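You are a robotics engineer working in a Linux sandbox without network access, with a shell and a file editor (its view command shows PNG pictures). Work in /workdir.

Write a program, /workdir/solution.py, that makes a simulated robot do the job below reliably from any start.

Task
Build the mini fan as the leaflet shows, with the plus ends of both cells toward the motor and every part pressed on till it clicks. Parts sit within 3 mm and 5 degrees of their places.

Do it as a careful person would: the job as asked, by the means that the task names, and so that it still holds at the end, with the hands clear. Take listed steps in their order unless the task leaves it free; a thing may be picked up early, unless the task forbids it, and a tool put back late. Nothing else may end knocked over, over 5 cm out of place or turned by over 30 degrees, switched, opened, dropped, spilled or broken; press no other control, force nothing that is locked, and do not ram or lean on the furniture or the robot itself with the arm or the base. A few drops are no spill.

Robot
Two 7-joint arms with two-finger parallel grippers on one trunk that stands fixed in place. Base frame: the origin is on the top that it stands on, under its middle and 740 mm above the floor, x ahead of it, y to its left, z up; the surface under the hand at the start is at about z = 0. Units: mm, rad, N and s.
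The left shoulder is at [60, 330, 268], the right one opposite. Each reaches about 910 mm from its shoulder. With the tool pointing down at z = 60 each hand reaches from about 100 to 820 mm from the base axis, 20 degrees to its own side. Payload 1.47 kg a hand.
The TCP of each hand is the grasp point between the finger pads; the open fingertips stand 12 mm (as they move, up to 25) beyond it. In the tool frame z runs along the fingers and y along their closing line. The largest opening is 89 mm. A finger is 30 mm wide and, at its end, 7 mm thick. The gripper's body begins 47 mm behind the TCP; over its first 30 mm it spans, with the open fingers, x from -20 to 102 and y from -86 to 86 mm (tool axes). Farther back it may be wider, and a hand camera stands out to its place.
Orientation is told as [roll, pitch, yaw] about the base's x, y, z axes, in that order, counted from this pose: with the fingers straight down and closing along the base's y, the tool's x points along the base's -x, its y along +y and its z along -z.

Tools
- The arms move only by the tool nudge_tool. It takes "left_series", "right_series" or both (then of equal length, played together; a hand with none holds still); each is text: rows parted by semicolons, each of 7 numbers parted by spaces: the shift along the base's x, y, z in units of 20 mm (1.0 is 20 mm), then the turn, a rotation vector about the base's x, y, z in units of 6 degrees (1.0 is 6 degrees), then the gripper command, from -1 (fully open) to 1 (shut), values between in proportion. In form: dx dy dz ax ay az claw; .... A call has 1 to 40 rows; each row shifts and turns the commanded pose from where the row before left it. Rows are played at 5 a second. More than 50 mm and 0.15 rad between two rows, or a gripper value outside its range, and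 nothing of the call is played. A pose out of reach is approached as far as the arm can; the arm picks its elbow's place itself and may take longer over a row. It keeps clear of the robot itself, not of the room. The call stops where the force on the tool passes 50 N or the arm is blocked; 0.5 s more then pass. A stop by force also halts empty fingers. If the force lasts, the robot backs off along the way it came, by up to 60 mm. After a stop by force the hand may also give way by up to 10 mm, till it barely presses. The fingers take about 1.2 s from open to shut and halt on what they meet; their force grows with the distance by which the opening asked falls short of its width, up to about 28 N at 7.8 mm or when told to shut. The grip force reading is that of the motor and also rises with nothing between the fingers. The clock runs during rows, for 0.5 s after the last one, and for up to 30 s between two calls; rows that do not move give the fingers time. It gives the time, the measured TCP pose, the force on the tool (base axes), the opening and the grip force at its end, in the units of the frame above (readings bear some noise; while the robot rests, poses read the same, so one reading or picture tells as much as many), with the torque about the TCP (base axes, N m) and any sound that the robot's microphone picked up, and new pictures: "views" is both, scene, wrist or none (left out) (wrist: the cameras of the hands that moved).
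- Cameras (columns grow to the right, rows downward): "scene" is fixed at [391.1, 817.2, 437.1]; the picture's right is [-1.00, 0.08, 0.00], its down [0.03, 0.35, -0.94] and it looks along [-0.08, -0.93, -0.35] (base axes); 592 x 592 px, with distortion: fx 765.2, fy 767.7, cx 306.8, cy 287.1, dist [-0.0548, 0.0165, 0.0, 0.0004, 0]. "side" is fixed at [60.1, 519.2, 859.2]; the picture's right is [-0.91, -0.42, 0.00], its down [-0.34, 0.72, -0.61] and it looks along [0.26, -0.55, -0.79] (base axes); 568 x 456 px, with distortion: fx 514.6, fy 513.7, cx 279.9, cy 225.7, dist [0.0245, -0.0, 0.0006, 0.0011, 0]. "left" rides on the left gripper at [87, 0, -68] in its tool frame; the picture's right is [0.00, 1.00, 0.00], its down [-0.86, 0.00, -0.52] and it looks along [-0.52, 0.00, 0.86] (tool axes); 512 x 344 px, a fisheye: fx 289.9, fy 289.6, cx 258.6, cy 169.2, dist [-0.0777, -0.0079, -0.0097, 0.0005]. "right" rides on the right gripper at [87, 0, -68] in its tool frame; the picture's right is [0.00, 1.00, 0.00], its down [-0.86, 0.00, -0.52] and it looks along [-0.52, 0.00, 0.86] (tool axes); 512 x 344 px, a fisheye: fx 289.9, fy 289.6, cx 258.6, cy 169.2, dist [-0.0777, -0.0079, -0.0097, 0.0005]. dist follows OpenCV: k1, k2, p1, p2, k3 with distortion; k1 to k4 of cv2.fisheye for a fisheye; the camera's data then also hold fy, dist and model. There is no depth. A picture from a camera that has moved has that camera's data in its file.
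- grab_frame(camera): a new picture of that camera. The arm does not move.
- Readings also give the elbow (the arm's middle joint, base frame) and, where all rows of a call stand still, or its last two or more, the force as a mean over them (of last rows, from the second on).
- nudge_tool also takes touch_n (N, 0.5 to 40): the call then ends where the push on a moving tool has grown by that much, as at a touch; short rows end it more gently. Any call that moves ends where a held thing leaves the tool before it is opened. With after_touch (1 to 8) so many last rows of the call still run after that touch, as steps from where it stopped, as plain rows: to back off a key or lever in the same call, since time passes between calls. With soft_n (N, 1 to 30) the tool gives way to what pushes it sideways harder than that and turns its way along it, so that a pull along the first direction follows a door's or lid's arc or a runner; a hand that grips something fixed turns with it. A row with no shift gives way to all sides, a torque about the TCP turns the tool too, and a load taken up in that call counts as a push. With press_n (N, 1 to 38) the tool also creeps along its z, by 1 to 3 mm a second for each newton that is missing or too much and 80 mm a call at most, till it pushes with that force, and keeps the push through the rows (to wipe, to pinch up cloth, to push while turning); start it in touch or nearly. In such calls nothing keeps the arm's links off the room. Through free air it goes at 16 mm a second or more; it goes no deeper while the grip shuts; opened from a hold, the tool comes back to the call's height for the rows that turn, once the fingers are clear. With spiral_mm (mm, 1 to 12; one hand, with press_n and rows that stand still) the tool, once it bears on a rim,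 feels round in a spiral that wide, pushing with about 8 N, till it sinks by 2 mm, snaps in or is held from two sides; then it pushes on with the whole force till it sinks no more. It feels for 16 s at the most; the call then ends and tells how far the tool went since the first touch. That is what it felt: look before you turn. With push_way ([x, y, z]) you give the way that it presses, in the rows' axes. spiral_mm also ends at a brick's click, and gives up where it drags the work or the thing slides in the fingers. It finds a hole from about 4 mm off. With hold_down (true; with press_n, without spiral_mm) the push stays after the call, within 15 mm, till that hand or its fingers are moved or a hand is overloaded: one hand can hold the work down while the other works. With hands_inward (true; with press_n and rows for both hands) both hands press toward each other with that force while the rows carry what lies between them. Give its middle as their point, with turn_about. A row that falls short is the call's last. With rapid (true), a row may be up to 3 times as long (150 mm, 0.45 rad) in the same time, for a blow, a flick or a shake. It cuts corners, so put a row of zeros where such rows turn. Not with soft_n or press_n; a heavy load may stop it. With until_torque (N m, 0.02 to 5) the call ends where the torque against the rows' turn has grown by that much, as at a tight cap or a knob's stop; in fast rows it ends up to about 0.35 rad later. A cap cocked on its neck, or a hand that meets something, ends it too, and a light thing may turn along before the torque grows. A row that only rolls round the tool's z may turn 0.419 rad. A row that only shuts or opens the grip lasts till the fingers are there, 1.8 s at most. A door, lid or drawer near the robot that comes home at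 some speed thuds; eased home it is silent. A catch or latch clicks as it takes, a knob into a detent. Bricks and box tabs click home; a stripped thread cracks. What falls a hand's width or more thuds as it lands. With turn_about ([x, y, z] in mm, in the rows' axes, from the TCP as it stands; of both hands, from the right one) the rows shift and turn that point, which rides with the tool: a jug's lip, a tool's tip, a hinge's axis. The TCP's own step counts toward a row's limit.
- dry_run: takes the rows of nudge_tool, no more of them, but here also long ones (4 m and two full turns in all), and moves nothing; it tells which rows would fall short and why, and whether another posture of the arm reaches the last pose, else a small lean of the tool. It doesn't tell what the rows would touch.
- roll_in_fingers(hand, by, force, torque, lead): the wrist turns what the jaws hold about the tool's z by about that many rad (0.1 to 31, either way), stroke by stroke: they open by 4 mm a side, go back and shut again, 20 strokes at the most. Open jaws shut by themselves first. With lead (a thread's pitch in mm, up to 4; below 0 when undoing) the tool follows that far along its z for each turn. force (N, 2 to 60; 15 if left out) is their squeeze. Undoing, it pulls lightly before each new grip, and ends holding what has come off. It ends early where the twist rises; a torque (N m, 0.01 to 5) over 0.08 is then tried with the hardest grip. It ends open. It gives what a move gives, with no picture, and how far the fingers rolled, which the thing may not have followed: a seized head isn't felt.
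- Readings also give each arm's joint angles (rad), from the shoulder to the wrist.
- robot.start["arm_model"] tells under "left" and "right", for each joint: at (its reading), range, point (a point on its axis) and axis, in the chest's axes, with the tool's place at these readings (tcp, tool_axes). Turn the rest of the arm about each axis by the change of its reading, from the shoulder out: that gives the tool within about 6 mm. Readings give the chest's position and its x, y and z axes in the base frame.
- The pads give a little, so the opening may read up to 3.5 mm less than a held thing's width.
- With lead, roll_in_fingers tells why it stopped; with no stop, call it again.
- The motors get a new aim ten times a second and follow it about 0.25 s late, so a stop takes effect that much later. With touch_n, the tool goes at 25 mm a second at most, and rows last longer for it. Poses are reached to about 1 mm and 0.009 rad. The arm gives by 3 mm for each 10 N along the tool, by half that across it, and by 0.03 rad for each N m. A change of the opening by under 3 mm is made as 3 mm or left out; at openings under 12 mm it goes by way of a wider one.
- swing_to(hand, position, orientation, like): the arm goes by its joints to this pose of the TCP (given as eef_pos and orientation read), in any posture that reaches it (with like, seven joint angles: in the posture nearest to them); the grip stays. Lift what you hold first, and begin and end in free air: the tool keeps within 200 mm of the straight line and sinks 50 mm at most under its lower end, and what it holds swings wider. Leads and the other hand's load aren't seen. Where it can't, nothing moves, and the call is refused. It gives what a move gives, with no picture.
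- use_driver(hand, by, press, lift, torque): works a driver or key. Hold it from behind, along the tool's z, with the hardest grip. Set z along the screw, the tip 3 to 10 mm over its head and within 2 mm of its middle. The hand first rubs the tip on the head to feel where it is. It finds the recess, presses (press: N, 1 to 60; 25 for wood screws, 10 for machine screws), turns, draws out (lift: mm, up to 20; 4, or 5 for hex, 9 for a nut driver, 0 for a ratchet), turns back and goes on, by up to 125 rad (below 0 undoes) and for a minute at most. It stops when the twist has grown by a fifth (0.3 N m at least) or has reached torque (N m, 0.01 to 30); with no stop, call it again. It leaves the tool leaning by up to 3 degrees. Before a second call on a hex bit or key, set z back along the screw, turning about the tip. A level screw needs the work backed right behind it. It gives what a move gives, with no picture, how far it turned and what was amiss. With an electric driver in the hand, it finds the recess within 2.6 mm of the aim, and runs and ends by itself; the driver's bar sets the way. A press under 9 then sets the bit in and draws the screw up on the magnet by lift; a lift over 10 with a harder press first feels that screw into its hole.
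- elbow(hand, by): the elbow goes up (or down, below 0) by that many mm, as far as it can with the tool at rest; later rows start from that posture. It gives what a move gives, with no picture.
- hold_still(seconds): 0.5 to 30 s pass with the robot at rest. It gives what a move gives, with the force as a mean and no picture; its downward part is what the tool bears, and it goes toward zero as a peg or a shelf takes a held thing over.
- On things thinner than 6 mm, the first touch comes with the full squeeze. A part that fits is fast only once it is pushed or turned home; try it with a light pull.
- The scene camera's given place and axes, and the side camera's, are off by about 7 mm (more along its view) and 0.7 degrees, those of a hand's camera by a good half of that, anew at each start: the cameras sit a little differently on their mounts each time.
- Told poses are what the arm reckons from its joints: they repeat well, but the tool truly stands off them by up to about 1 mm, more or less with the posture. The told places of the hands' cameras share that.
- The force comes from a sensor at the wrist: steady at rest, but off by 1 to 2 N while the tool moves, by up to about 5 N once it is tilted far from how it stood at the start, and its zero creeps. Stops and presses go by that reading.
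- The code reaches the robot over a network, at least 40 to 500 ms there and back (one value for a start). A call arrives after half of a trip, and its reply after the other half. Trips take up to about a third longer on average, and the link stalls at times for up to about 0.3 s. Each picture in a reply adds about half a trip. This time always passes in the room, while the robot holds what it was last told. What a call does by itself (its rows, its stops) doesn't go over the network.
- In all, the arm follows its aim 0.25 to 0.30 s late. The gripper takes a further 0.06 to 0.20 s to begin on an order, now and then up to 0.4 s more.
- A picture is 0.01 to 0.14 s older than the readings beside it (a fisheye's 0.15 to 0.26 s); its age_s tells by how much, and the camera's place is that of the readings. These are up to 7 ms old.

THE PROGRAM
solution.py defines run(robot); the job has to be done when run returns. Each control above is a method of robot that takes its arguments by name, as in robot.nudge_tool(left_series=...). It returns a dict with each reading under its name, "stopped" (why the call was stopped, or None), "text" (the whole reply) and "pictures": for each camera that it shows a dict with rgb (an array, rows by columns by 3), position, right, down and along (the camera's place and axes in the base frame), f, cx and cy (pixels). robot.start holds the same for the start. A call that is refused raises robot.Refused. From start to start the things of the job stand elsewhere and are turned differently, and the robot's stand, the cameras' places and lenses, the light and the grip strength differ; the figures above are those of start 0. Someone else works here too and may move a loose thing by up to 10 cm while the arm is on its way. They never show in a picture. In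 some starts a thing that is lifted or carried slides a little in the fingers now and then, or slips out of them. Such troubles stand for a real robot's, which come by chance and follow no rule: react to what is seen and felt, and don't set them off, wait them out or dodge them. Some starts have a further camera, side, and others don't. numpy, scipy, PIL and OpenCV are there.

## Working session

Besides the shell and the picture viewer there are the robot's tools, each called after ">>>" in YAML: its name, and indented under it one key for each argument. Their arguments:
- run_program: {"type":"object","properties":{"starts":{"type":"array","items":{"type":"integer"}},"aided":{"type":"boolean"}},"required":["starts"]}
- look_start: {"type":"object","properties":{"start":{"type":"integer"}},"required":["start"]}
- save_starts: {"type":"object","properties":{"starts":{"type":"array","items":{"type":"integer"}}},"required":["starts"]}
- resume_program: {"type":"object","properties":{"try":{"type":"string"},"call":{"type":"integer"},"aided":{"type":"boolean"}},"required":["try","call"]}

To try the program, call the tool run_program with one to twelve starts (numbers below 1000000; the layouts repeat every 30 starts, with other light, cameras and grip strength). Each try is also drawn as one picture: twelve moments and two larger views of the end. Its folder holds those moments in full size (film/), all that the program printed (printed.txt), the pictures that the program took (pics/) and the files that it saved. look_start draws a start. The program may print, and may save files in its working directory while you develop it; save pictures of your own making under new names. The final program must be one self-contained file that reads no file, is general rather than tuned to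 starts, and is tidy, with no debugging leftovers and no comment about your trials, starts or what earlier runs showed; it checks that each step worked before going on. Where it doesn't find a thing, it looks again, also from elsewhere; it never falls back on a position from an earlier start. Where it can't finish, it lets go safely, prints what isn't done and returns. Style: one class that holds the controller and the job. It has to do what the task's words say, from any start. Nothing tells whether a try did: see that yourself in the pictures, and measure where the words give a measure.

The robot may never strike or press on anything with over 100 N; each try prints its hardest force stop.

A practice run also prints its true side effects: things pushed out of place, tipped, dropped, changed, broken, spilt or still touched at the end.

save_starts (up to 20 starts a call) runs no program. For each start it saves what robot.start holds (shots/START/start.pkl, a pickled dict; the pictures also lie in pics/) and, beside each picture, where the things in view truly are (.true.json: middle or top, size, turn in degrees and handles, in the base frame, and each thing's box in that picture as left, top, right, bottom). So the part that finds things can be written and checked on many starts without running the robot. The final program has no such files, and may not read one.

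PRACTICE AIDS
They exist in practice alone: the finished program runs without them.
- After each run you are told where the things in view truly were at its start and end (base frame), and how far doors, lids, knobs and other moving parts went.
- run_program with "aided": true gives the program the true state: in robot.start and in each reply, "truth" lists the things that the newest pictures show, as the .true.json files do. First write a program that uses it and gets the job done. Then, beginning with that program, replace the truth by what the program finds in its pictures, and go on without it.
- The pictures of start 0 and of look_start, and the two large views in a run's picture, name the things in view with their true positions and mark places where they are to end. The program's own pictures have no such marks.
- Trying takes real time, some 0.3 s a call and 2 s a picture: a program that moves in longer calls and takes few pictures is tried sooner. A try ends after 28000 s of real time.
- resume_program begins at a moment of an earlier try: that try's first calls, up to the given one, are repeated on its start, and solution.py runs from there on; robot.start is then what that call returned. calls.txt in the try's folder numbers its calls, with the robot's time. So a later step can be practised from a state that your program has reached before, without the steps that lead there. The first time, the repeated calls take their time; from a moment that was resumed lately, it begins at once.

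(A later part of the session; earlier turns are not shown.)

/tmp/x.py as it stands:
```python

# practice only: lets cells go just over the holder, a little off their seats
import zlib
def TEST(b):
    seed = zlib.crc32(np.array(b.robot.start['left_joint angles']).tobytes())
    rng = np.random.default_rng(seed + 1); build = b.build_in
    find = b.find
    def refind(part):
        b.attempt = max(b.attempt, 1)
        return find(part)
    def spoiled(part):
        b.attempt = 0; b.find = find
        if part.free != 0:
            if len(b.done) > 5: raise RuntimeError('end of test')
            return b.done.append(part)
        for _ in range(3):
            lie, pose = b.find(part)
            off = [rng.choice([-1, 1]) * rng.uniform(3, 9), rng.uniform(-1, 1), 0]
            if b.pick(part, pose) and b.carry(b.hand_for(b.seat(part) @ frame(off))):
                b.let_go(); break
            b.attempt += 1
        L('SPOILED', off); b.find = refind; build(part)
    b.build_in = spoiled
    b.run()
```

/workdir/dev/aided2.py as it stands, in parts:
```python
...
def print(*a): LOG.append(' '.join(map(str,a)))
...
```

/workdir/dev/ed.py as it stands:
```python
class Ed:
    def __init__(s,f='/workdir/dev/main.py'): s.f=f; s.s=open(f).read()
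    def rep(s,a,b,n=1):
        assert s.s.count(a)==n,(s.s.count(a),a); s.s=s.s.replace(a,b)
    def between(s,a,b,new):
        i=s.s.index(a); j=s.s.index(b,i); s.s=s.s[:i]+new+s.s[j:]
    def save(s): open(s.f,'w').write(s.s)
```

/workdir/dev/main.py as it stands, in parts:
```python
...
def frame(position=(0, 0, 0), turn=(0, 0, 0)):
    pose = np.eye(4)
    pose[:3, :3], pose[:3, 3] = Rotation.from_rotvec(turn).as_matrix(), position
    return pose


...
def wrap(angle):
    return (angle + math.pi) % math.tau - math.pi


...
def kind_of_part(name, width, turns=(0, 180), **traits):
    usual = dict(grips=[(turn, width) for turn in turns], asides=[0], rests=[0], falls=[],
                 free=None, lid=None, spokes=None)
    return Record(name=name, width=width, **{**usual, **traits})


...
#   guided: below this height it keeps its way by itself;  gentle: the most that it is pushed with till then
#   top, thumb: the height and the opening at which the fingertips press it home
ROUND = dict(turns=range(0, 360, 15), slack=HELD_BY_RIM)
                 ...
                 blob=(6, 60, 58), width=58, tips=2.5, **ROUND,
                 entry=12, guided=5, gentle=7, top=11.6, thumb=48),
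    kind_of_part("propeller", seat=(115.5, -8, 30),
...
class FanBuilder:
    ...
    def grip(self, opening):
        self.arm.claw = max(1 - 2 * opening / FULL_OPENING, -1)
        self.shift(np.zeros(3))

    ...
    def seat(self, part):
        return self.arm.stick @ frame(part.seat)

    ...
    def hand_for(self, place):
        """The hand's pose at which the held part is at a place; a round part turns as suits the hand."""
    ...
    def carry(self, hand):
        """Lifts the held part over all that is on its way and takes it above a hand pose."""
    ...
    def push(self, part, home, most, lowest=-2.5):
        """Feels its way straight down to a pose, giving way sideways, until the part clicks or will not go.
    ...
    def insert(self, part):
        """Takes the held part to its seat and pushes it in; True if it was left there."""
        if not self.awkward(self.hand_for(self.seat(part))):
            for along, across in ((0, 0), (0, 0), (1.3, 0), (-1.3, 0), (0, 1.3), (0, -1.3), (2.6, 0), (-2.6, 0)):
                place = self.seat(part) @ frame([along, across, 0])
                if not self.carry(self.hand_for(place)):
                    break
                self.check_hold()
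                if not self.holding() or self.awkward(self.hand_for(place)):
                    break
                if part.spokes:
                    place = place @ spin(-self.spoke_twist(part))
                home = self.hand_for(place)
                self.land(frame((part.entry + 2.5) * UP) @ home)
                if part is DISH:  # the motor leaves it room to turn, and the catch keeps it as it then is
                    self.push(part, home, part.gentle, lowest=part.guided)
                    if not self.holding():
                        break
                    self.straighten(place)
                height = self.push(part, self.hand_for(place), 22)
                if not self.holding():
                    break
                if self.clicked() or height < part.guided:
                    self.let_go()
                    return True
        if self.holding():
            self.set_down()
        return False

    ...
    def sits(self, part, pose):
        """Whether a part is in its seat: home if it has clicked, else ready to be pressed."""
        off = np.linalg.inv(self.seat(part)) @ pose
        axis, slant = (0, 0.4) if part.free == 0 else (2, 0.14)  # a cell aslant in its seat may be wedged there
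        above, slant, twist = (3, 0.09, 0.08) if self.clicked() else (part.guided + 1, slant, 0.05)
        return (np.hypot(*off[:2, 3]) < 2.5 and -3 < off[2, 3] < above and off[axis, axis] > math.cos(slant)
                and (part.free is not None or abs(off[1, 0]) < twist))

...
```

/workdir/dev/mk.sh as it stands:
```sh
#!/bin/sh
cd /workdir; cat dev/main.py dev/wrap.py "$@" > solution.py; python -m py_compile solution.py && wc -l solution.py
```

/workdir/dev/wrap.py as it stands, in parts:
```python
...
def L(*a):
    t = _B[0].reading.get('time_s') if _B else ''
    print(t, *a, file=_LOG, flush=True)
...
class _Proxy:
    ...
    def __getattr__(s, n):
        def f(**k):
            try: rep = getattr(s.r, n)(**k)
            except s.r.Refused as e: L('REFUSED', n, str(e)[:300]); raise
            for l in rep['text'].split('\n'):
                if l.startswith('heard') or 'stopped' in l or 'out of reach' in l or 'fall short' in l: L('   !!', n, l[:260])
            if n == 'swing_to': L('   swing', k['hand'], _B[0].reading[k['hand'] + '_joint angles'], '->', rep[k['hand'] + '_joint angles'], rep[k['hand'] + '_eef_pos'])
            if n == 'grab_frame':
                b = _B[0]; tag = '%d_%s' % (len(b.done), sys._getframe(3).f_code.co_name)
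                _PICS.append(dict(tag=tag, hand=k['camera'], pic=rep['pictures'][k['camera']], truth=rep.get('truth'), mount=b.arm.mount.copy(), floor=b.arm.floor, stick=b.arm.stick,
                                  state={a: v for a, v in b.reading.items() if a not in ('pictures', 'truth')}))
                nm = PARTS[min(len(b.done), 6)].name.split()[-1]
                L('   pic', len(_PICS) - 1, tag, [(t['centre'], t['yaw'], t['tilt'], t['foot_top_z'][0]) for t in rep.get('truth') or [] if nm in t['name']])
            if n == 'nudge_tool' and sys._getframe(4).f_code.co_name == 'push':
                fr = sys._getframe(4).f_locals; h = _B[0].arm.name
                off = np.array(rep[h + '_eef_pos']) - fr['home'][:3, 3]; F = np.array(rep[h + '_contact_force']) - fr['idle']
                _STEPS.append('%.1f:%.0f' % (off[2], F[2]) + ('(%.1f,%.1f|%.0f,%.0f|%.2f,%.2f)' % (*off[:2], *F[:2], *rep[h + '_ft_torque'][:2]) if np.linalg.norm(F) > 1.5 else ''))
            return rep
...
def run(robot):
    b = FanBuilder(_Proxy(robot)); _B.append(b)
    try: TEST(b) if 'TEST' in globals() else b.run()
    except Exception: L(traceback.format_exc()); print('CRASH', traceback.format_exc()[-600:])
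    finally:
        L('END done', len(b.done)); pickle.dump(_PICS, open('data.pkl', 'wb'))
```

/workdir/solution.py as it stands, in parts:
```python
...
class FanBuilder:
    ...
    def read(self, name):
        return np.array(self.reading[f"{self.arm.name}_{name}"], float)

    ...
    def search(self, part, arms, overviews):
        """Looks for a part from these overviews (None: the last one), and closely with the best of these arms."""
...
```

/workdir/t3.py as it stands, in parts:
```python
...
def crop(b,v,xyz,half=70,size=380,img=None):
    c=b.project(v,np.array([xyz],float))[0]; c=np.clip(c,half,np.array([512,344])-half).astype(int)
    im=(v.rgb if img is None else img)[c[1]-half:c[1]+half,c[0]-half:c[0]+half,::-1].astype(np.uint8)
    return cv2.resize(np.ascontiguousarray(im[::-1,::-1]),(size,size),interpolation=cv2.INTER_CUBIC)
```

```bash
cd /workdir; python - <<'E'
import sys; sys.path.insert(0,'dev')
from ed import Ed
e=Ed()
e.rep("""                height = self.push(part, self.hand_for(place), 22)
""","""                height = self.push(part, self.hand_for(place), part.firm)
""")
e.rep("""                 free=None, lid=None, spokes=None)""","""                 free=None, lid=None, spokes=None, firm=22)""")
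e.rep("""#   top, thumb: the height""","""#   firm: the most that it is pushed with while held, so that it does not slide and turn in the fingers
#   top, thumb: the height""")
e.rep("entry=12, guided=5, gentle=7, top=11.6","entry=12, guided=5, gentle=7, firm=7, top=11.6")
e.save()
w=Ed('/workdir/dev/wrap.py')
w.rep("if nm in t['name']])","if nm in t['name']], ['STICK %s %s t%s z%s' % (t['centre'][:2], t['yaw'], t['tilt'], t['foot_top_z'][0]) for t in rep.get('truth') or [] if 'stick' in t['name']])")
w.save()
E
cat > dev/x_seat.py <<'E'

# practice only: lets go of parts over their seats
import zlib
def TEST(b):
    rng = np.random.default_rng(zlib.crc32(np.array(b.robot.start['left_joint angles']).tobytes()) + __SEED__)
    left = dict(__DROP__); insert = b.insert; build = b.build_in
    def dropping(part):
        if left.get(part.name):
            left[part.name] -= 1
            a, r = rng.uniform(0, 6.28), rng.uniform(1, __R__)
            off = [r * math.cos(a), r * math.sin(a), 0]
            if b.carry(b.hand_for(b.seat(part) @ frame(off))):
                b.grip(min(part.width + 8, 88)); b.grip(0); b.held = None
                L('SPOILED', part.name, np.round(off, 1))
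            return False
        return insert(part)
    def short(part):
        if len(b.done) >= __STOP__: raise RuntimeError('end of test')
        build(part)
    b.insert = dropping; b.build_in = short
    b.run()
E
cat > dev/seat.sh <<'E'
#!/bin/sh
# seat.sh "{'dish':1}" seed radius stop
cd /workdir; sed -e "s/__DROP__/$1/; s/__SEED__/$2/; s/__R__/$3/; s/__STOP__/$4/" dev/x_seat.py > /tmp/x.py; dev/mk.sh /tmp/x.py
E
chmod +x dev/seat.sh; dev/seat.sh "{'motor':1,'dish':1}" 0 4.5 2
```

```text
1203 solution.py
```

>>> run_program:
  starts: [100,101,102,103,104,105,106,107,108,109]
  aided: true

```text
start 100: the program ran to its end; ended at 653 s after 440 calls; force stops 0; side effects: none; picture: runs/064_start100/film.png
truly, at the start (base frame, mm): fan motor middle [280.0, -195.0, 42.0], turned -90.0 degrees; guard dish middle [285.0, -270.0, 31.0], turned -90.0 degrees; fan propeller middle [370.0, -190.0, 41.0], turned -90.0 degrees; guard cage middle [385.0, -270.0, 36.0], turned -90.0 degrees; blue cell middle [265.0, 180.0, 32.0], turned -90.0 degrees; blue cell middle [315.0, 180.0, 32.0], turned -90.0 degrees; battery cover middle [420.0, 180.0, 35.0], turned -90.0 degrees; fan stick middle [358.0, -5.0, 38.0], turned -90.0 degrees; mini fan board middle [350.0, -25.0, 21.0], turned -90.0 degrees; mini fan leaflet middle [618.0, -61.0, 133.0], turned -88.0 degrees
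truly, at the end (base frame, mm): fan motor middle [352.0, -87.0, 45.0], turned 90.0 degrees; guard dish middle [271.0, -52.0, 31.0], turned -89.0 degrees; fan propeller middle [370.0, -190.0, 41.0], turned -90.0 degrees; guard cage middle [385.0, -270.0, 36.0], turned -90.0 degrees; blue cell middle [265.0, 180.0, 32.0], turned -90.0 degrees; blue cell middle [315.0, 180.0, 32.0], turned -90.0 degrees; battery cover middle [420.0, 180.0, 35.0], turned -90.0 degrees
Stopped: practice limit. Not fitted: dish, propeller, cage, first cell, second cell, cover

start 101: the program ran to its end; ended at 1549 s after 942 calls; force stops 0; side effects: none; picture: runs/064_start101/film.png
truly, at the start (base frame, mm): fan motor middle [280.0, -145.0, 42.0], turned -90.0 degrees; guard dish middle [285.0, -220.0, 31.0], turned -90.0 degrees; fan propeller middle [370.0, -140.0, 41.0], turned -90.0 degrees; guard cage middle [385.0, -220.0, 36.0], turned -90.0 degrees; blue cell middle [265.0, 230.0, 32.0], turned -90.0 degrees; blue cell middle [315.0, 230.0, 32.0], turned -90.0 degrees; battery cover middle [420.0, 230.0, 35.0], turned -90.0 degrees; fan stick middle [357.0, 45.0, 38.0], turned -90.0 degrees; mini fan board middle [350.0, 25.0, 21.0], turned -90.0 degrees; mini fan leaflet middle [613.0, 20.0, 133.0], turned -91.0 degrees
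truly, at the end (base frame, mm): fan motor middle [323.0, -79.0, 42.0], turned -90.0 degrees; guard dish middle [285.0, -220.0, 31.0], turned -90.0 degrees; fan propeller middle [370.0, -140.0, 41.0], turned -90.0 degrees; guard cage middle [385.0, -220.0, 36.0], turned -90.0 degrees; blue cell middle [265.0, 230.0, 32.0], turned -90.0 degrees; blue cell middle [315.0, 230.0, 32.0], turned -90.0 degrees; battery cover middle [420.0, 230.0, 35.0], turned -90.0 degrees
Stopped: practice limit. Not fitted: motor, dish, propeller, cage, first cell, second cell, cover

start 102: the program ran to its end; ended at 418 s after 331 calls; force stops 0; side effects: none; picture: runs/064_start102/film.png
truly, at the start (base frame, mm): fan motor middle [280.0, -145.0, 42.0], turned -90.0 degrees; guard dish middle [285.0, -220.0, 31.0], turned -90.0 degrees; fan propeller middle [370.0, -140.0, 41.0], turned -90.0 degrees; guard cage middle [385.0, -220.0, 36.0], turned -90.0 degrees; blue cell middle [265.0, 230.0, 32.0], turned -90.0 degrees; blue cell middle [315.0, 230.0, 32.0], turned -90.0 degrees; battery cover middle [420.0, 230.0, 35.0], turned -90.0 degrees; fan stick middle [357.0, 45.0, 38.0], turned -90.0 degrees; mini fan board middle [350.0, 25.0, 21.0], turned -90.0 degrees; mini fan leaflet middle [625.0, 76.0, 133.0], turned -89.0 degrees
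truly, at the end (base frame, mm): fan motor middle [352.0, -36.0, 45.0], turned 90.0 degrees; guard dish middle [352.0, -36.0, 47.0], turned -90.0 degrees; fan propeller middle [370.0, -140.0, 41.0], turned -90.0 degrees; guard cage middle [385.0, -220.0, 36.0], turned -90.0 degrees; blue cell middle [265.0, 230.0, 32.0], turned -90.0 degrees; blue cell middle [315.0, 230.0, 32.0], turned -90.0 degrees; battery cover middle [420.0, 230.0, 35.0], turned -90.0 degrees
Stopped: end of test. Not fitted: propeller, cage, first cell, second cell, cover

start 103: the program ran to its end; ended at 645 s after 454 calls; force stops 0; side effects: none; picture: runs/064_start103/film.png
truly, at the start (base frame, mm): fan motor middle [230.0, -145.0, 42.0], turned -90.0 degrees; guard dish middle [235.0, -220.0, 31.0], turned -90.0 degrees; fan propeller middle [320.0, -140.0, 41.0], turned -90.0 degrees; guard cage middle [335.0, -220.0, 36.0], turned -90.0 degrees; blue cell middle [215.0, 230.0, 32.0], turned -90.0 degrees; blue cell middle [265.0, 230.0, 32.0], turned -90.0 degrees; battery cover middle [370.0, 230.0, 35.0], turned -90.0 degrees; mini fan leaflet middle [571.0, 36.0, 133.0], turned -89.0 degrees; fan stick middle [307.0, 45.0, 38.0], turned -90.0 degrees; mini fan board middle [300.0, 25.0, 21.0], turned -90.0 degrees
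truly, at the end (base frame, mm): fan motor middle [256.0, -18.0, 42.0], turned -90.0 degrees; guard dish middle [235.0, -220.0, 31.0], turned -90.0 degrees; fan propeller middle [320.0, -140.0, 41.0], turned -90.0 degrees; guard cage middle [335.0, -220.0, 36.0], turned -90.0 degrees; blue cell middle [215.0, 230.0, 32.0], turned -90.0 degrees; blue cell middle [265.0, 230.0, 32.0], turned -90.0 degrees; battery cover middle [370.0, 230.0, 35.0], turned -90.0 degrees
Stopped: practice limit. Not fitted: motor, dish, propeller, cage, first cell, second cell, cover

start 104: the program ran to its end; ended at 1028 s after 794 calls; force stops 0; side effects: none; picture: runs/064_start104/film.png
truly, at the start (base frame, mm): fan motor middle [280.0, -145.0, 42.0], turned -90.0 degrees; guard dish middle [285.0, -220.0, 31.0], turned -90.0 degrees; fan propeller middle [370.0, -140.0, 41.0], turned -90.0 degrees; guard cage middle [385.0, -220.0, 36.0], turned -90.0 degrees; blue cell middle [265.0, 230.0, 32.0], turned -90.0 degrees; blue cell middle [315.0, 230.0, 32.0], turned -90.0 degrees; battery cover middle [420.0, 230.0, 35.0], turned -90.0 degrees; mini fan leaflet middle [619.0, 39.0, 133.0], turned -91.0 degrees; fan stick middle [357.0, 45.0, 38.0], turned -90.0 degrees; mini fan board middle [350.0, 25.0, 21.0], turned -90.0 degrees
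truly, at the end (base frame, mm): fan motor middle [352.0, -31.0, 49.0], turned -96.0 degrees; guard dish middle [285.0, -220.0, 31.0], turned -90.0 degrees; fan propeller middle [370.0, -140.0, 41.0], turned -90.0 degrees; guard cage middle [385.0, -220.0, 36.0], turned -90.0 degrees; blue cell middle [265.0, 230.0, 32.0], turned -90.0 degrees; blue cell middle [315.0, 230.0, 32.0], turned -90.0 degrees; battery cover middle [420.0, 230.0, 35.0], turned -90.0 degrees
Stopped: the motor did not click home. Not fitted: motor, dish, propeller, cage, first cell, second cell, cover

start 105: the program ran to its end; ended at 679 s after 537 calls; force stops 0; side effects: none; picture: runs/064_start105/film.png
truly, at the start (base frame, mm): fan motor middle [230.0, -95.0, 42.0], turned -90.0 degrees; guard dish middle [235.0, -170.0, 31.0], turned -90.0 degrees; fan propeller middle [320.0, -90.0, 41.0], turned -90.0 degrees; guard cage middle [335.0, -170.0, 36.0], turned -90.0 degrees; blue cell middle [215.0, 280.0, 32.0], turned -90.0 degrees; blue cell middle [265.0, 280.0, 32.0], turned -90.0 degrees; battery cover middle [370.0, 280.0, 35.0], turned -90.0 degrees; mini fan leaflet middle [566.0, 85.0, 133.0], turned -89.0 degrees; fan stick middle [307.0, 95.0, 38.0], turned -90.0 degrees; mini fan board middle [300.0, 75.0, 21.0], turned -90.0 degrees
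truly, at the end (base frame, mm): fan motor middle [303.0, 14.0, 45.0], turned -90.0 degrees; guard dish middle [303.0, 14.0, 47.0], turned -90.0 degrees; fan propeller middle [320.0, -90.0, 41.0], turned -93.0 degrees; guard cage middle [335.0, -170.0, 36.0], turned -90.0 degrees; blue cell middle [215.0, 280.0, 32.0], turned -90.0 degrees; blue cell middle [265.0, 280.0, 32.0], turned -90.0 degrees; battery cover middle [370.0, 280.0, 35.0], turned -90.0 degrees
Stopped: end of test. Not fitted: propeller, cage, first cell, second cell, cover

start 106: the program ran to its end; ended at 447 s after 337 calls; force stops 0; side effects: none; picture: runs/064_start106/film.png
truly, at the start (base frame, mm): fan motor middle [280.0, -145.0, 42.0], turned -90.0 degrees; guard dish middle [285.0, -220.0, 31.0], turned -90.0 degrees; fan propeller middle [370.0, -140.0, 41.0], turned -90.0 degrees; guard cage middle [385.0, -220.0, 36.0], turned -90.0 degrees; blue cell middle [265.0, 230.0, 32.0], turned -90.0 degrees; blue cell middle [315.0, 230.0, 32.0], turned -90.0 degrees; battery cover middle [420.0, 230.0, 35.0], turned -90.0 degrees; fan stick middle [357.0, 45.0, 38.0], turned -90.0 degrees; mini fan board middle [350.0, 25.0, 21.0], turned -90.0 degrees; mini fan leaflet middle [620.0, 63.0, 133.0], turned -91.0 degrees
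truly, at the end (base frame, mm): fan motor middle [353.0, -37.0, 45.0], turned -90.0 degrees; guard dish middle [353.0, -37.0, 47.0], turned -89.0 degrees; fan propeller middle [370.0, -140.0, 41.0], turned -90.0 degrees; guard cage middle [385.0, -220.0, 36.0], turned -90.0 degrees; blue cell middle [265.0, 230.0, 32.0], turned -90.0 degrees; blue cell middle [315.0, 230.0, 32.0], turned -90.0 degrees; battery cover middle [420.0, 230.0, 35.0], turned -90.0 degrees
Stopped: end of test. Not fitted: propeller, cage, first cell, second cell, cover

start 107: the program ran to its end; ended at 482 s after 352 calls; force stops 0; side effects: none; picture: runs/064_start107/film.png
truly, at the start (base frame, mm): fan motor middle [280.0, -145.0, 42.0], turned -90.0 degrees; guard dish middle [285.0, -220.0, 31.0], turned -90.0 degrees; fan propeller middle [370.0, -140.0, 41.0], turned -90.0 degrees; guard cage middle [385.0, -220.0, 36.0], turned -90.0 degrees; blue cell middle [265.0, 230.0, 32.0], turned -90.0 degrees; blue cell middle [315.0, 230.0, 32.0], turned -90.0 degrees; battery cover middle [420.0, 230.0, 35.0], turned -90.0 degrees; fan stick middle [357.0, 45.0, 38.0], turned -90.0 degrees; mini fan board middle [350.0, 25.0, 21.0], turned -90.0 degrees; mini fan leaflet middle [631.0, 63.0, 133.0], turned -91.0 degrees
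truly, at the end (base frame, mm): fan motor middle [353.0, -37.0, 45.0], turned -89.0 degrees; guard dish middle [353.0, -37.0, 47.0], turned -90.0 degrees; fan propeller middle [370.0, -140.0, 41.0], turned -90.0 degrees; guard cage middle [385.0, -220.0, 36.0], turned -90.0 degrees; blue cell middle [265.0, 230.0, 32.0], turned -90.0 degrees; blue cell middle [315.0, 230.0, 32.0], turned -90.0 degrees; battery cover middle [420.0, 230.0, 35.0], turned -90.0 degrees
Stopped: end of test. Not fitted: propeller, cage, first cell, second cell, cover

start 108: the program ran to its end; ended at 814 s after 525 calls; force stops 0; side effects: none; picture: runs/064_start108/film.png
truly, at the start (base frame, mm): fan motor middle [280.0, -145.0, 42.0], turned -90.0 degrees; guard dish middle [285.0, -220.0, 31.0], turned -90.0 degrees; fan propeller middle [370.0, -140.0, 41.0], turned -90.0 degrees; guard cage middle [385.0, -220.0, 36.0], turned -90.0 degrees; blue cell middle [265.0, 230.0, 32.0], turned -90.0 degrees; blue cell middle [315.0, 230.0, 32.0], turned -90.0 degrees; battery cover middle [420.0, 230.0, 35.0], turned -90.0 degrees; fan stick middle [357.0, 45.0, 38.0], turned -90.0 degrees; mini fan leaflet middle [617.0, 49.0, 133.0], turned -91.0 degrees; mini fan board middle [350.0, 25.0, 21.0], turned -90.0 degrees
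truly, at the end (base frame, mm): fan motor middle [266.0, 150.0, 33.0], turned 1.0 degrees; guard dish middle [285.0, -220.0, 31.0], turned -90.0 degrees; fan propeller middle [370.0, -140.0, 41.0], turned -90.0 degrees; guard cage middle [385.0, -220.0, 36.0], turned -90.0 degrees; blue cell middle [265.0, 230.0, 32.0], turned -90.0 degrees; blue cell middle [315.0, 230.0, 32.0], turned -90.0 degrees; battery cover middle [420.0, 230.0, 35.0], turned -90.0 degrees
Stopped: the motor did not click home. Not fitted: motor, dish, propeller, cage, first cell, second cell, cover

start 109: the program ran to its end; ended at 428 s after 329 calls; force stops 0; side effects: none; picture: runs/064_start109/film.png
truly, at the start (base frame, mm): fan motor middle [280.0, -145.0, 42.0], turned -90.0 degrees; guard dish middle [285.0, -220.0, 31.0], turned -90.0 degrees; fan propeller middle [370.0, -140.0, 41.0], turned -90.0 degrees; guard cage middle [385.0, -220.0, 36.0], turned -90.0 degrees; blue cell middle [265.0, 230.0, 32.0], turned -90.0 degrees; blue cell middle [315.0, 230.0, 32.0], turned -90.0 degrees; battery cover middle [420.0, 230.0, 35.0], turned -90.0 degrees; fan stick middle [357.0, 45.0, 38.0], turned -90.0 degrees; mini fan board middle [350.0, 25.0, 21.0], turned -90.0 degrees; mini fan leaflet middle [615.0, -14.0, 133.0], turned -90.0 degrees
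truly, at the end (base frame, mm): fan motor middle [352.0, -37.0, 45.0], turned 89.0 degrees; guard dish middle [352.0, -37.0, 47.0], turned -91.0 degrees; fan propeller middle [370.0, -140.0, 41.0], turned -91.0 degrees; guard cage middle [385.0, -220.0, 36.0], turned -90.0 degrees; blue cell middle [265.0, 230.0, 32.0], turned -90.0 degrees; blue cell middle [315.0, 230.0, 32.0], turned -90.0 degrees; battery cover middle [420.0, 230.0, 35.0], turned -90.0 degrees
Stopped: end of test. Not fitted: propeller, cage, first cell, second cell, cover
```

```bash
cd /workdir; cat > dev/sl.sh <<'E'
#!/bin/sh
# compact story after SPOILED
r=$1; shift
for s in "$@"; do echo "== $s"; sed -n '/SPOILED/,$p' runs/${r}_start$s/log.txt | grep -E "SPOILED|locate|pick |set_down|insert|stopped|build_in|turn_over|press |push |_overview|_check_hold|sits.*True" | sed -E 's/^[0-9.]+ +//; s/\[view,view\] blob[^=]*//; s/; the commanded.*//; s/^(push [a-z ]+) P\([^)]*\) ([0-9]+ => [-0-9.]+).*/\1 \2/; s/^(pick [a-z~0-9 ]+) P\([^)]*\) => (True|False).* (w.*|EMPTY)/\1 \2 \3/; s/pic [0-9]+ [0-9]_//; s/\.0\b//g; s/!! nudge_tool stopped in row [0-9]+ \(.* hand\)/!!/; s/the force on the tool changed by as much as was asked/touch/; s/[][(),'"'"']+/ /g; s/ +/ /g' | cut -c1-120 | uniq -c | sed -E 's/^ +1 //' | head -${N:-24}; done
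E
chmod +x dev/sl.sh; N=22 dev/sl.sh 064 100 101 103 104 108
```

```text
== 100
SPOILED motor 3. -1.1 0. 
overview 360 -62 47 27 111 29 STICK 358 -5 -90 t0 z25 
      2 locate motor => None 
overview 360 -62 47 27 111 29 STICK 358 -5 -90 t0 z25 
locate motor => None 
      2 overview 360 -62 47 27 111 29 STICK 358 -5 -90 t0 z25 
locate motor => None 
      2 overview 360 -62 47 27 111 29 STICK 358 -5 -90 t0 z25 
locate motor => motor~18 P 359.1 -82.2 53.9|-0 22.9 86.6 
pick 360 -62 47 27 111 29 STICK 358 -5 -90 t0 z25 
pick 360 -60 51 81 115 34 STICK 358 -4 -90 t0 z25 
pick motor~18 True w15.4 True
!!: touch
set_down => None 
turn_over motor => None 
overview 421 -3 42 1 0 25 STICK 358 -4 -90 t0 z25 
locate motor => motor P 420.6 -2.3 25.3|0 0 -178.6 
      2 pick 421 -3 42 1 0 25 STICK 358 -4 -90 t0 z25 
pick motor True w14.7 True
check_hold 352 -87 77 89 0 60 STICK 358 -4 -90 t0 z25 
push motor 22 => 0.10
insert motor => True 
== 101
SPOILED motor -3.3 2.1 0. 
      3 overview 346 -42 50 -51 65 31 STICK 357 45 -90 t0 z25 
      2 locate motor => None 
overview 346 -42 50 -51 65 31 STICK 357 45 -90 t0 z25 
locate motor => None 
overview 346 -42 50 -51 65 31 STICK 357 45 -90 t0 z25 
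locate motor => None 
overview 346 -42 50 -51 65 31 STICK 357 45 -90 t0 z25 
locate motor => motor P 370.1 7 19.1|20.2 -30.5 -22.7 
!!: touch
pick motor False EMPTY
overview 347 -44 50 -48 63 31 STICK 358 44 -90 t0 z25 
locate motor => None 
overview 347 -44 50 -48 63 31 STICK 358 44 -90 t0 z25 
      2 locate motor => None 
overview 347 -44 50 -48 63 31 STICK 358 44 -90 t0 z25 
locate motor => motor P 353.9 -28.4 25.5|21 12.5 -54.8 
pick 347 -44 50 -48 63 31 STICK 358 44 -90 t0 z25 
pick motor False EMPTY
overview 347 -44 50 -48 63 31 STICK 358 44 -90 t0 z25 
locate motor => motor P 353.7 -29.7 35.2|48 29.3 -53.1 
pick 347 -44 50 -48 63 31 STICK 358 44 -90 t0 z25 
== 103
SPOILED motor -1.8 4.1 0. 
overview 276 -41 37 -102 130 18 STICK 307 45 -90 t0 z25 
locate motor => motor~18 P 290.4 -45.7 50.9|0 43.7 165.8 
pick 276 -41 37 -102 130 18 STICK 307 45 -90 t0 z25 
pick 276 -42 37 -98 130 19 STICK 308 45 -90 t0 z25 
pick motor~18 True w19.4 False
!!: the held thing left the tool
set_down => None 
overview 255 -35 33 -93 90 25 STICK 308 45 -90 t0 z25 
locate motor => motor~18 P 276.5 -36.1 33|0 0 176.1 
pick 255 -35 33 -93 90 25 STICK 308 45 -90 t0 z25 
pick 255 -32 33 -92 90 25 STICK 308 44 -90 t2 z25 
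pick motor~18 True w20.2 True
!!: touch
set_down => None 
turn_over motor => None 
overview 390 2 42 -89 0 25 STICK 294 42 -81 t0 z32 
locate motor => motor P 389.3 3 25.4|0 -0 -90.4 
pick 390 2 42 -89 0 25 STICK 294 42 -81 t0 z32 
pick 389 2 42 -90 0 25 STICK 294 42 -81 t0 z32 
pick motor True w15.1 True
check_hold 302 -36 77 -90 0 60 STICK 294 42 -81 t0 z32 
== 104
SPOILED motor 3.5 1.4 0. 
      4 overview 352 -32 49 -94 44 29 STICK 357 45 -90 t0 z25 
locate motor => motor~18 P 354.4 -47.8 32.3|0 -36.8 97.2 
pick 352 -32 49 -94 45 29 STICK 357 45 -90 t0 z25 
pick motor~18 False EMPTY
overview 351 -31 49 -96 45 29 STICK 357 45 -90 t0 z25 
locate motor => None 
      2 overview 351 -31 49 -96 45 29 STICK 357 45 -90 t0 z25 
locate motor => motor~18 P 350.6 -48.2 35.6|-0 -41.5 90 
pick 351 -31 49 -96 45 29 STICK 357 45 -90 t0 z25 
pick motor~18 False EMPTY
      3 overview 351 -31 49 -96 45 29 STICK 357 45 -90 t0 z25 
locate motor => motor~18 P 352.9 -48 33.8|-0 -40.5 90.3 
!!: touch
pick motor~18 False EMPTY
overview 352 -31 49 -96 45 29 STICK 357 46 -90 t0 z25 
locate motor => motor~18 P 351.9 -48.4 32.5|0 -31.9 89.5 
pick 352 -31 49 -96 45 29 STICK 357 46 -90 t0 z25 
pick motor~18 False EMPTY
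overview 352 -31 49 -96 45 29 STICK 357 46 -90 t0 z25 
      2 locate motor => None 
overview 352 -31 49 -96 45 29 STICK 357 46 -90 t0 z25 
== 108
SPOILED motor 3.4 -2.7 0. 
      2 overview 337 -10 40 89 61 24 STICK 358 45 -90 t0 z25 
locate motor => motor~18 P 318.1 -11.3 30.4|0 -25.4 0.5 
!!: touch
pick 337 -10 40 89 61 25 STICK 358 45 -89 t0 z25 
pick 338 -12 39 93 64 24 STICK 358 45 -89 t0 z25 
pick motor~18 True w19.5 False
!!: touch
set_down => None 
overview 286 -50 33 -1 90 25 STICK 358 45 -89 t0 z25 
locate motor => motor~18 P 285.6 -29.8 32.7|-0 0 -90.3 
pick 286 -50 33 -1 90 25 STICK 358 45 -89 t0 z25 
pick 286 -50 33 0 90 25 STICK 358 45 -89 t0 z25 
pick motor~18 True w20.1 False
!!: touch
set_down => None 
overview 285 -11 33 0 90 25 STICK 358 45 -89 t0 z25 
locate motor => motor~18 P 284.7 8.7 32.7|-0 0 -90.4 
pick 285 -11 33 0 90 25 STICK 358 45 -89 t0 z25 
pick 285 -11 33 -2 90 25 STICK 358 45 -89 t0 z25 
pick motor~18 True w20.1 False
!!: touch
```

```bash
cd /workdir; cat > dev/tagsheet.py <<'E'
import sys, pickle, cv2, numpy as np
def load(run, start): return pickle.load(open(f'/workdir/runs/{run}_start{start}/data.pkl','rb'))
def tiles(items, cols, out='/workdir/m1.png', size=(384,258), crop=None):
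    ims=[]
    for label, rgb in items:
        im=rgb[:,:,::-1]
        if crop: im=im[crop[1]:crop[3],crop[0]:crop[2]]
        im=cv2.resize(np.ascontiguousarray(im),size,interpolation=cv2.INTER_CUBIC if crop else cv2.INTER_AREA)
        cv2.putText(im,label,(4,16),0,0.55,(0,0,0),3); cv2.putText(im,label,(4,16),0,0.55,(255,255,255),1)
        ims.append(im)
    while len(ims)%cols: ims.append(ims[0]*0)
    cv2.imwrite(out,np.vstack([np.hstack(ims[i:i+cols]) for i in range(0,len(ims),cols)]))
E
python - <<'E'
import sys,re; sys.path.insert(0,'dev')
import pickle
src=open('runs/064_start100/solution.py').read()
from tagsheet import *
items=[]
for s in (100,101,102,103,104,105,106,107,108,109):
    log=open(f'runs/064_start{s}/log.txt').read()
    after=log[log.index('SPOILED motor'):]
    ids=[int(x) for x in re.findall(r'pic (\d+) 0_survey',after)]
    d=load('064',s)
    t=re.search(r'pic \d+ 0_overview (.*?\])\)\]',after)
    print(s, after.splitlines()[0], re.search(r'0_overview (\[.*?\)\])',after).group(1), ids[:4])
    for i in ids[:2]: items.append((f'{s}/{i}',d[i]['pic']['rgb']))
tiles(items,4,size=(480,322))
E
```

```text
100 SPOILED motor [ 3.  -1.1  0. ] [([360.0, -62.0, 47.0], 27.0, 111, 29.0)] [21, 22, 23, 24]
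101 SPOILED motor [-3.3  2.1  0. ] [([346.0, -42.0, 50.0], -51.0, 65, 31.0)] [21, 22, 25, 27]
102 SPOILED motor [-0.1 -1.2  0. ] [([347.0, -26.0, 49.0], 38.0, 89, 41.0)] [21, 22, 26, 27]
103 SPOILED motor [-1.8  4.1  0. ] [([276.0, -41.0, 37.0], -102.0, 130, 18.0)] [21, 22, 26, 27]
104 SPOILED motor [3.5 1.4 0. ] [([352.0, -32.0, 49.0], -94.0, 44, 29.0)] [23, 24, 25, 27]
105 SPOILED motor [-1.3  4.3  0. ] [([246.0, 11.0, 33.0], 17.0, 90, 25.0)] [21, 22, 26, 27]
106 SPOILED motor [ 0.7 -3.6  0. ] [([402.0, -39.0, 33.0], -86.0, 90, 25.0)] [21, 22, 26, 27]
107 SPOILED motor [0.6 0.9 0. ] [([344.0, -35.0, 49.0], -95.0, 66, 34.0)] [21, 22, 26, 27]
108 SPOILED motor [ 3.4 -2.7  0. ] [([337.0, -10.0, 40.0], 89.0, 61, 24.0)] [23, 24, 25, 29]
109 SPOILED motor [0.5 3.1 0. ] [([315.0, -63.0, 33.0], 25.0, 90, 25.0)] [21, 22, 26, 27]
```

View /workdir/m1.png

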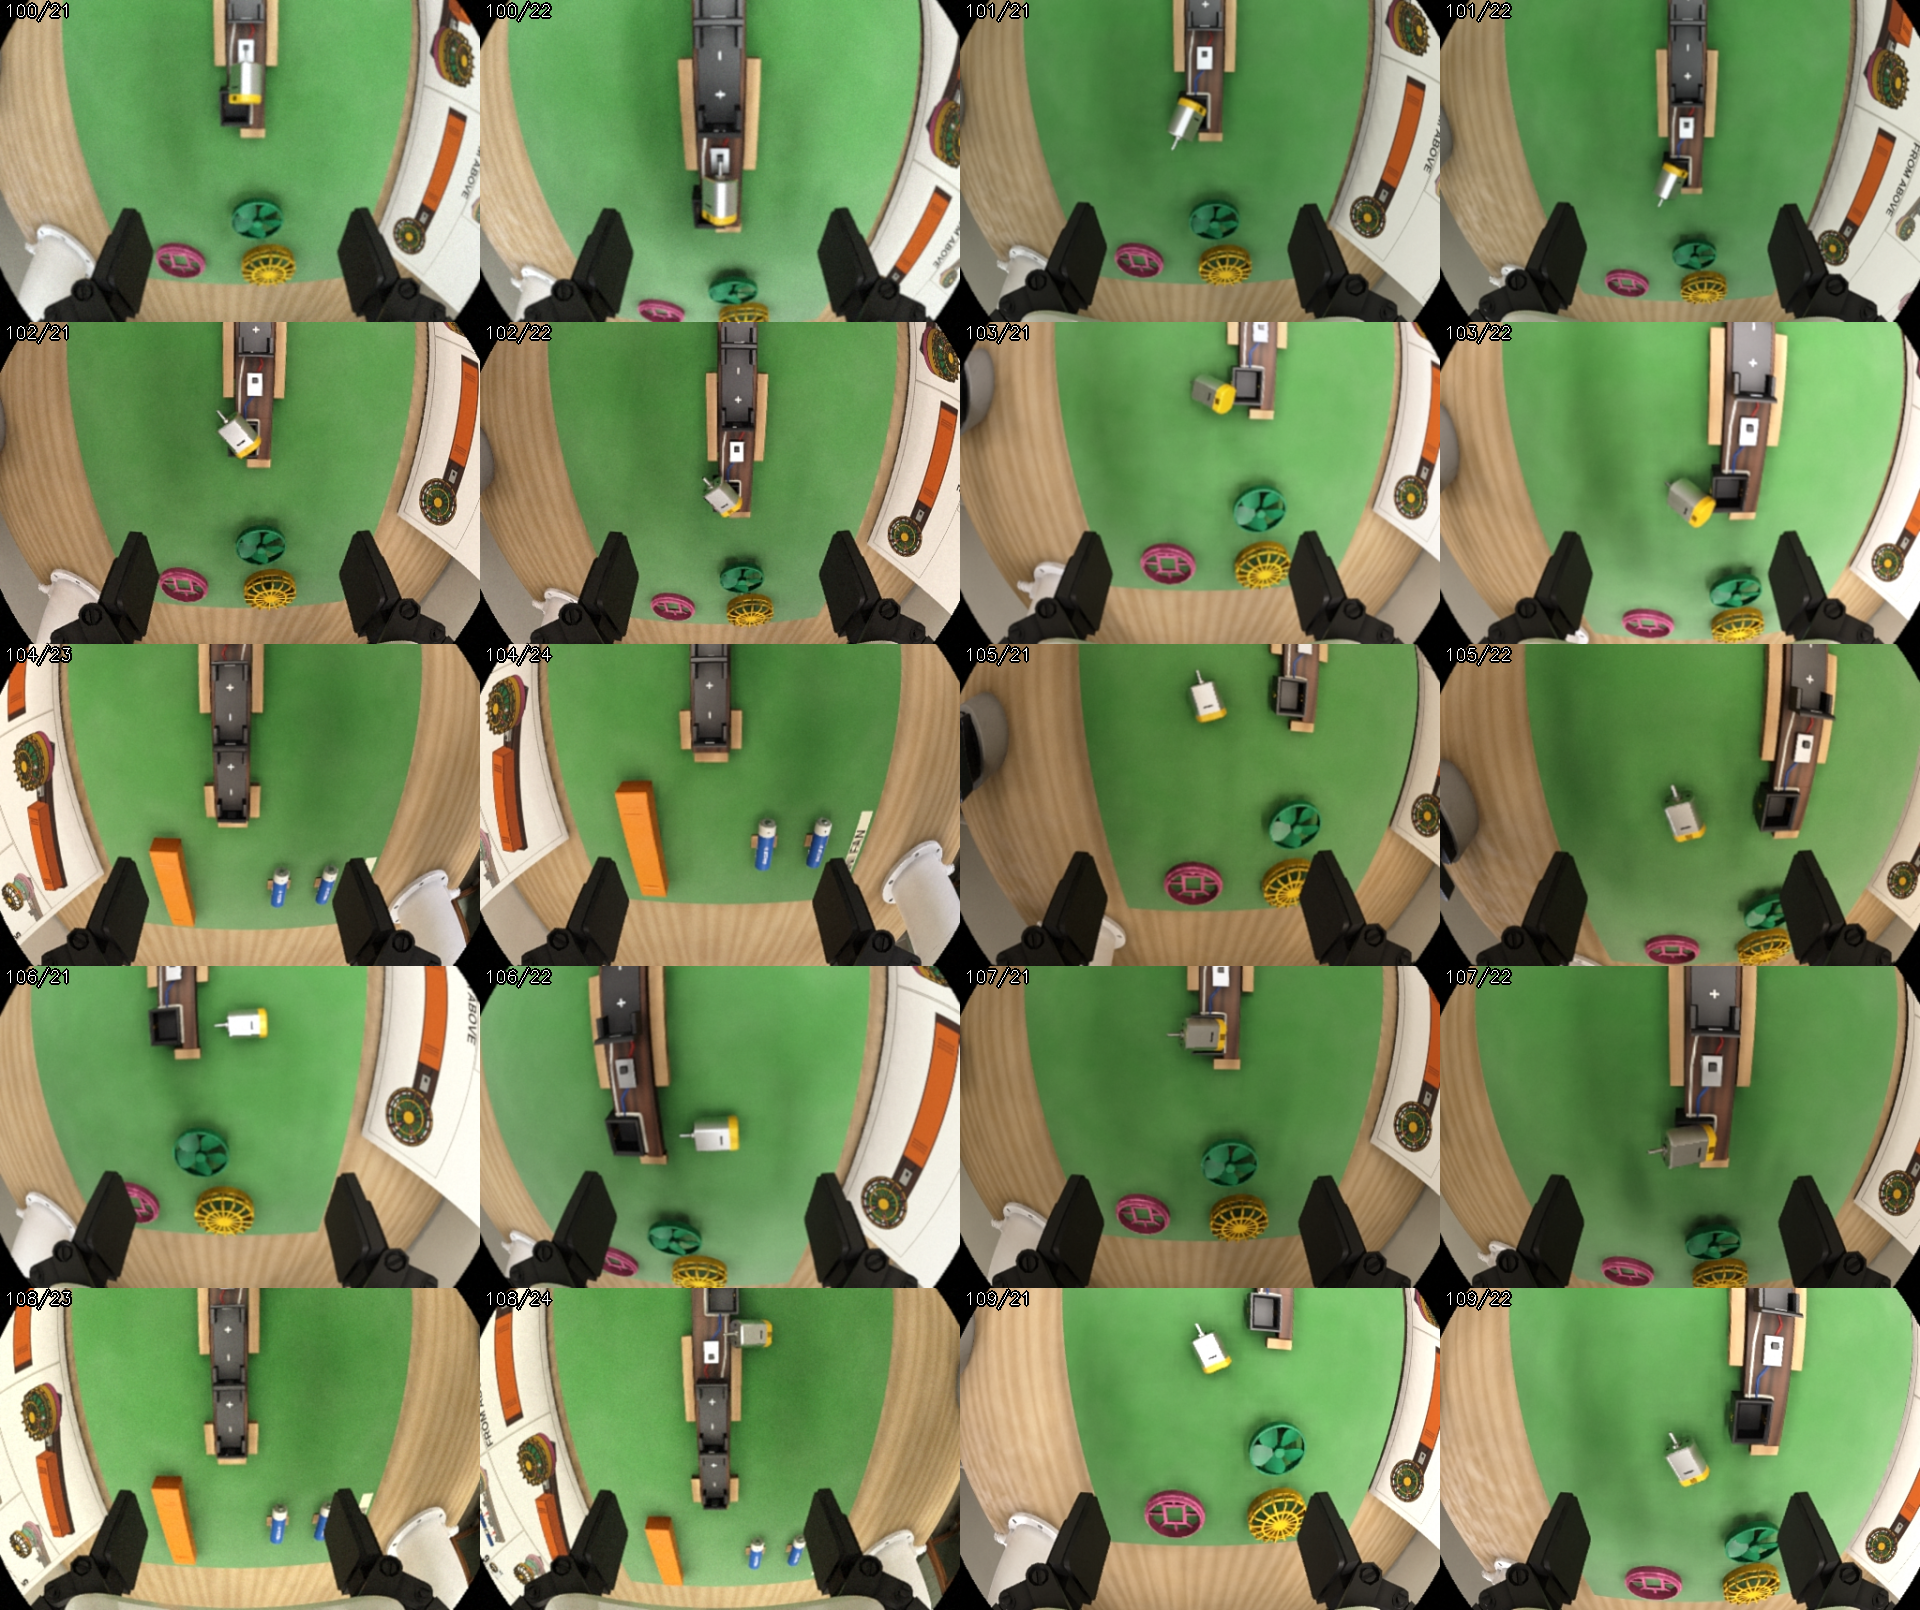

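```bash
cd /workdir; python - <<'E'
import glob,json,os,numpy as np
for r in ('036','037','039','043','055'):
  for d in sorted(glob.glob(f'runs/{r}_start*')):
    P=[]
    for f in sorted(glob.glob(d+'/pics/*.json')):
        if 'true' in f or os.path.basename(f).startswith('000'): continue
        P.append((os.path.basename(f)[:-5],np.array(json.load(open(f))['position'])))
    ev=[]
    for i in range(17,len(P)-1):
        if np.linalg.norm(P[i][1]-P[i-1][1])<2.5 and P[i][1][2]<150 and P[i+1][1][2]>300:
            j=i+2
            ev.append(f"{P[i][0]}@{P[i][1].round().astype(int).tolist()}->{P[min(j+1,len(P)-1)][1].round().astype(int).tolist()}")
    if ev: print(d[5:],len(P),ev[:3])
E
```

```text
036_start103 65 ['427_left@[368, 146, 124]->[368, 149, 168]']
036_start106 66 ['464_left@[422, 145, 124]->[412, 86, 168]']
036_start107 65 ['369_left@[317, 145, 122]->[317, 153, 169]']
037_start113 73 ['260_right@[386, -134, 117]->[376, -86, 168]', '339_left@[264, 148, 122]->[315, 154, 168]']
037_start115 70 ['184_right@[187, -176, 117]->[314, -100, 168]']
037_start117 64 ['261_right@[386, -134, 117]->[385, -134, 168]']
037_start118 67 ['271_right@[384, -84, 116]->[376, -37, 168]']
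039_start124 84 ['120_right@[229, -108, 134]->[271, -44, 168]', '199_right@[234, -184, 117]->[275, -151, 168]', '322_right@[335, -183, 116]->[326, -166, 168]']
039_start126 68 ['173_right@[285, -133, 117]->[306, -80, 168]']
039_start128 67 ['264_right@[335, -83, 116]->[335, -84, 169]']
039_start132 120 ['317_left@[263, 141, 133]->[314, 148, 180]', '343_left@[314, 137, 133]->[314, 149, 180]', '366_left@[314, 133, 134]->[314, 148, 180]']
039_start135 67 ['331_left@[222, 192, 121]->[289, 194, 169]']
043_start138 69 ['335_left@[316, 146, 121]->[276, 150, 168]']
043_start143 101 ['387_left@[317, 142, 122]->[358, 30, 168]', '411_left@[363, -13, 107]->[360, 31, 168]', '434_left@[364, -7, 112]->[360, 31, 169]']
043_start147 70 ['327_left@[317, 143, 122]->[317, 150, 168]']
055_start154 95 ['121_right@[232, -108, 136]->[287, -44, 168]', '146_right@[302, -40, 123]->[246, -38, 167]', '175_right@[239, -22, 123]->[394, -91, 168]']
055_start156 95 ['121_right@[279, -57, 136]->[361, -74, 198]']
```

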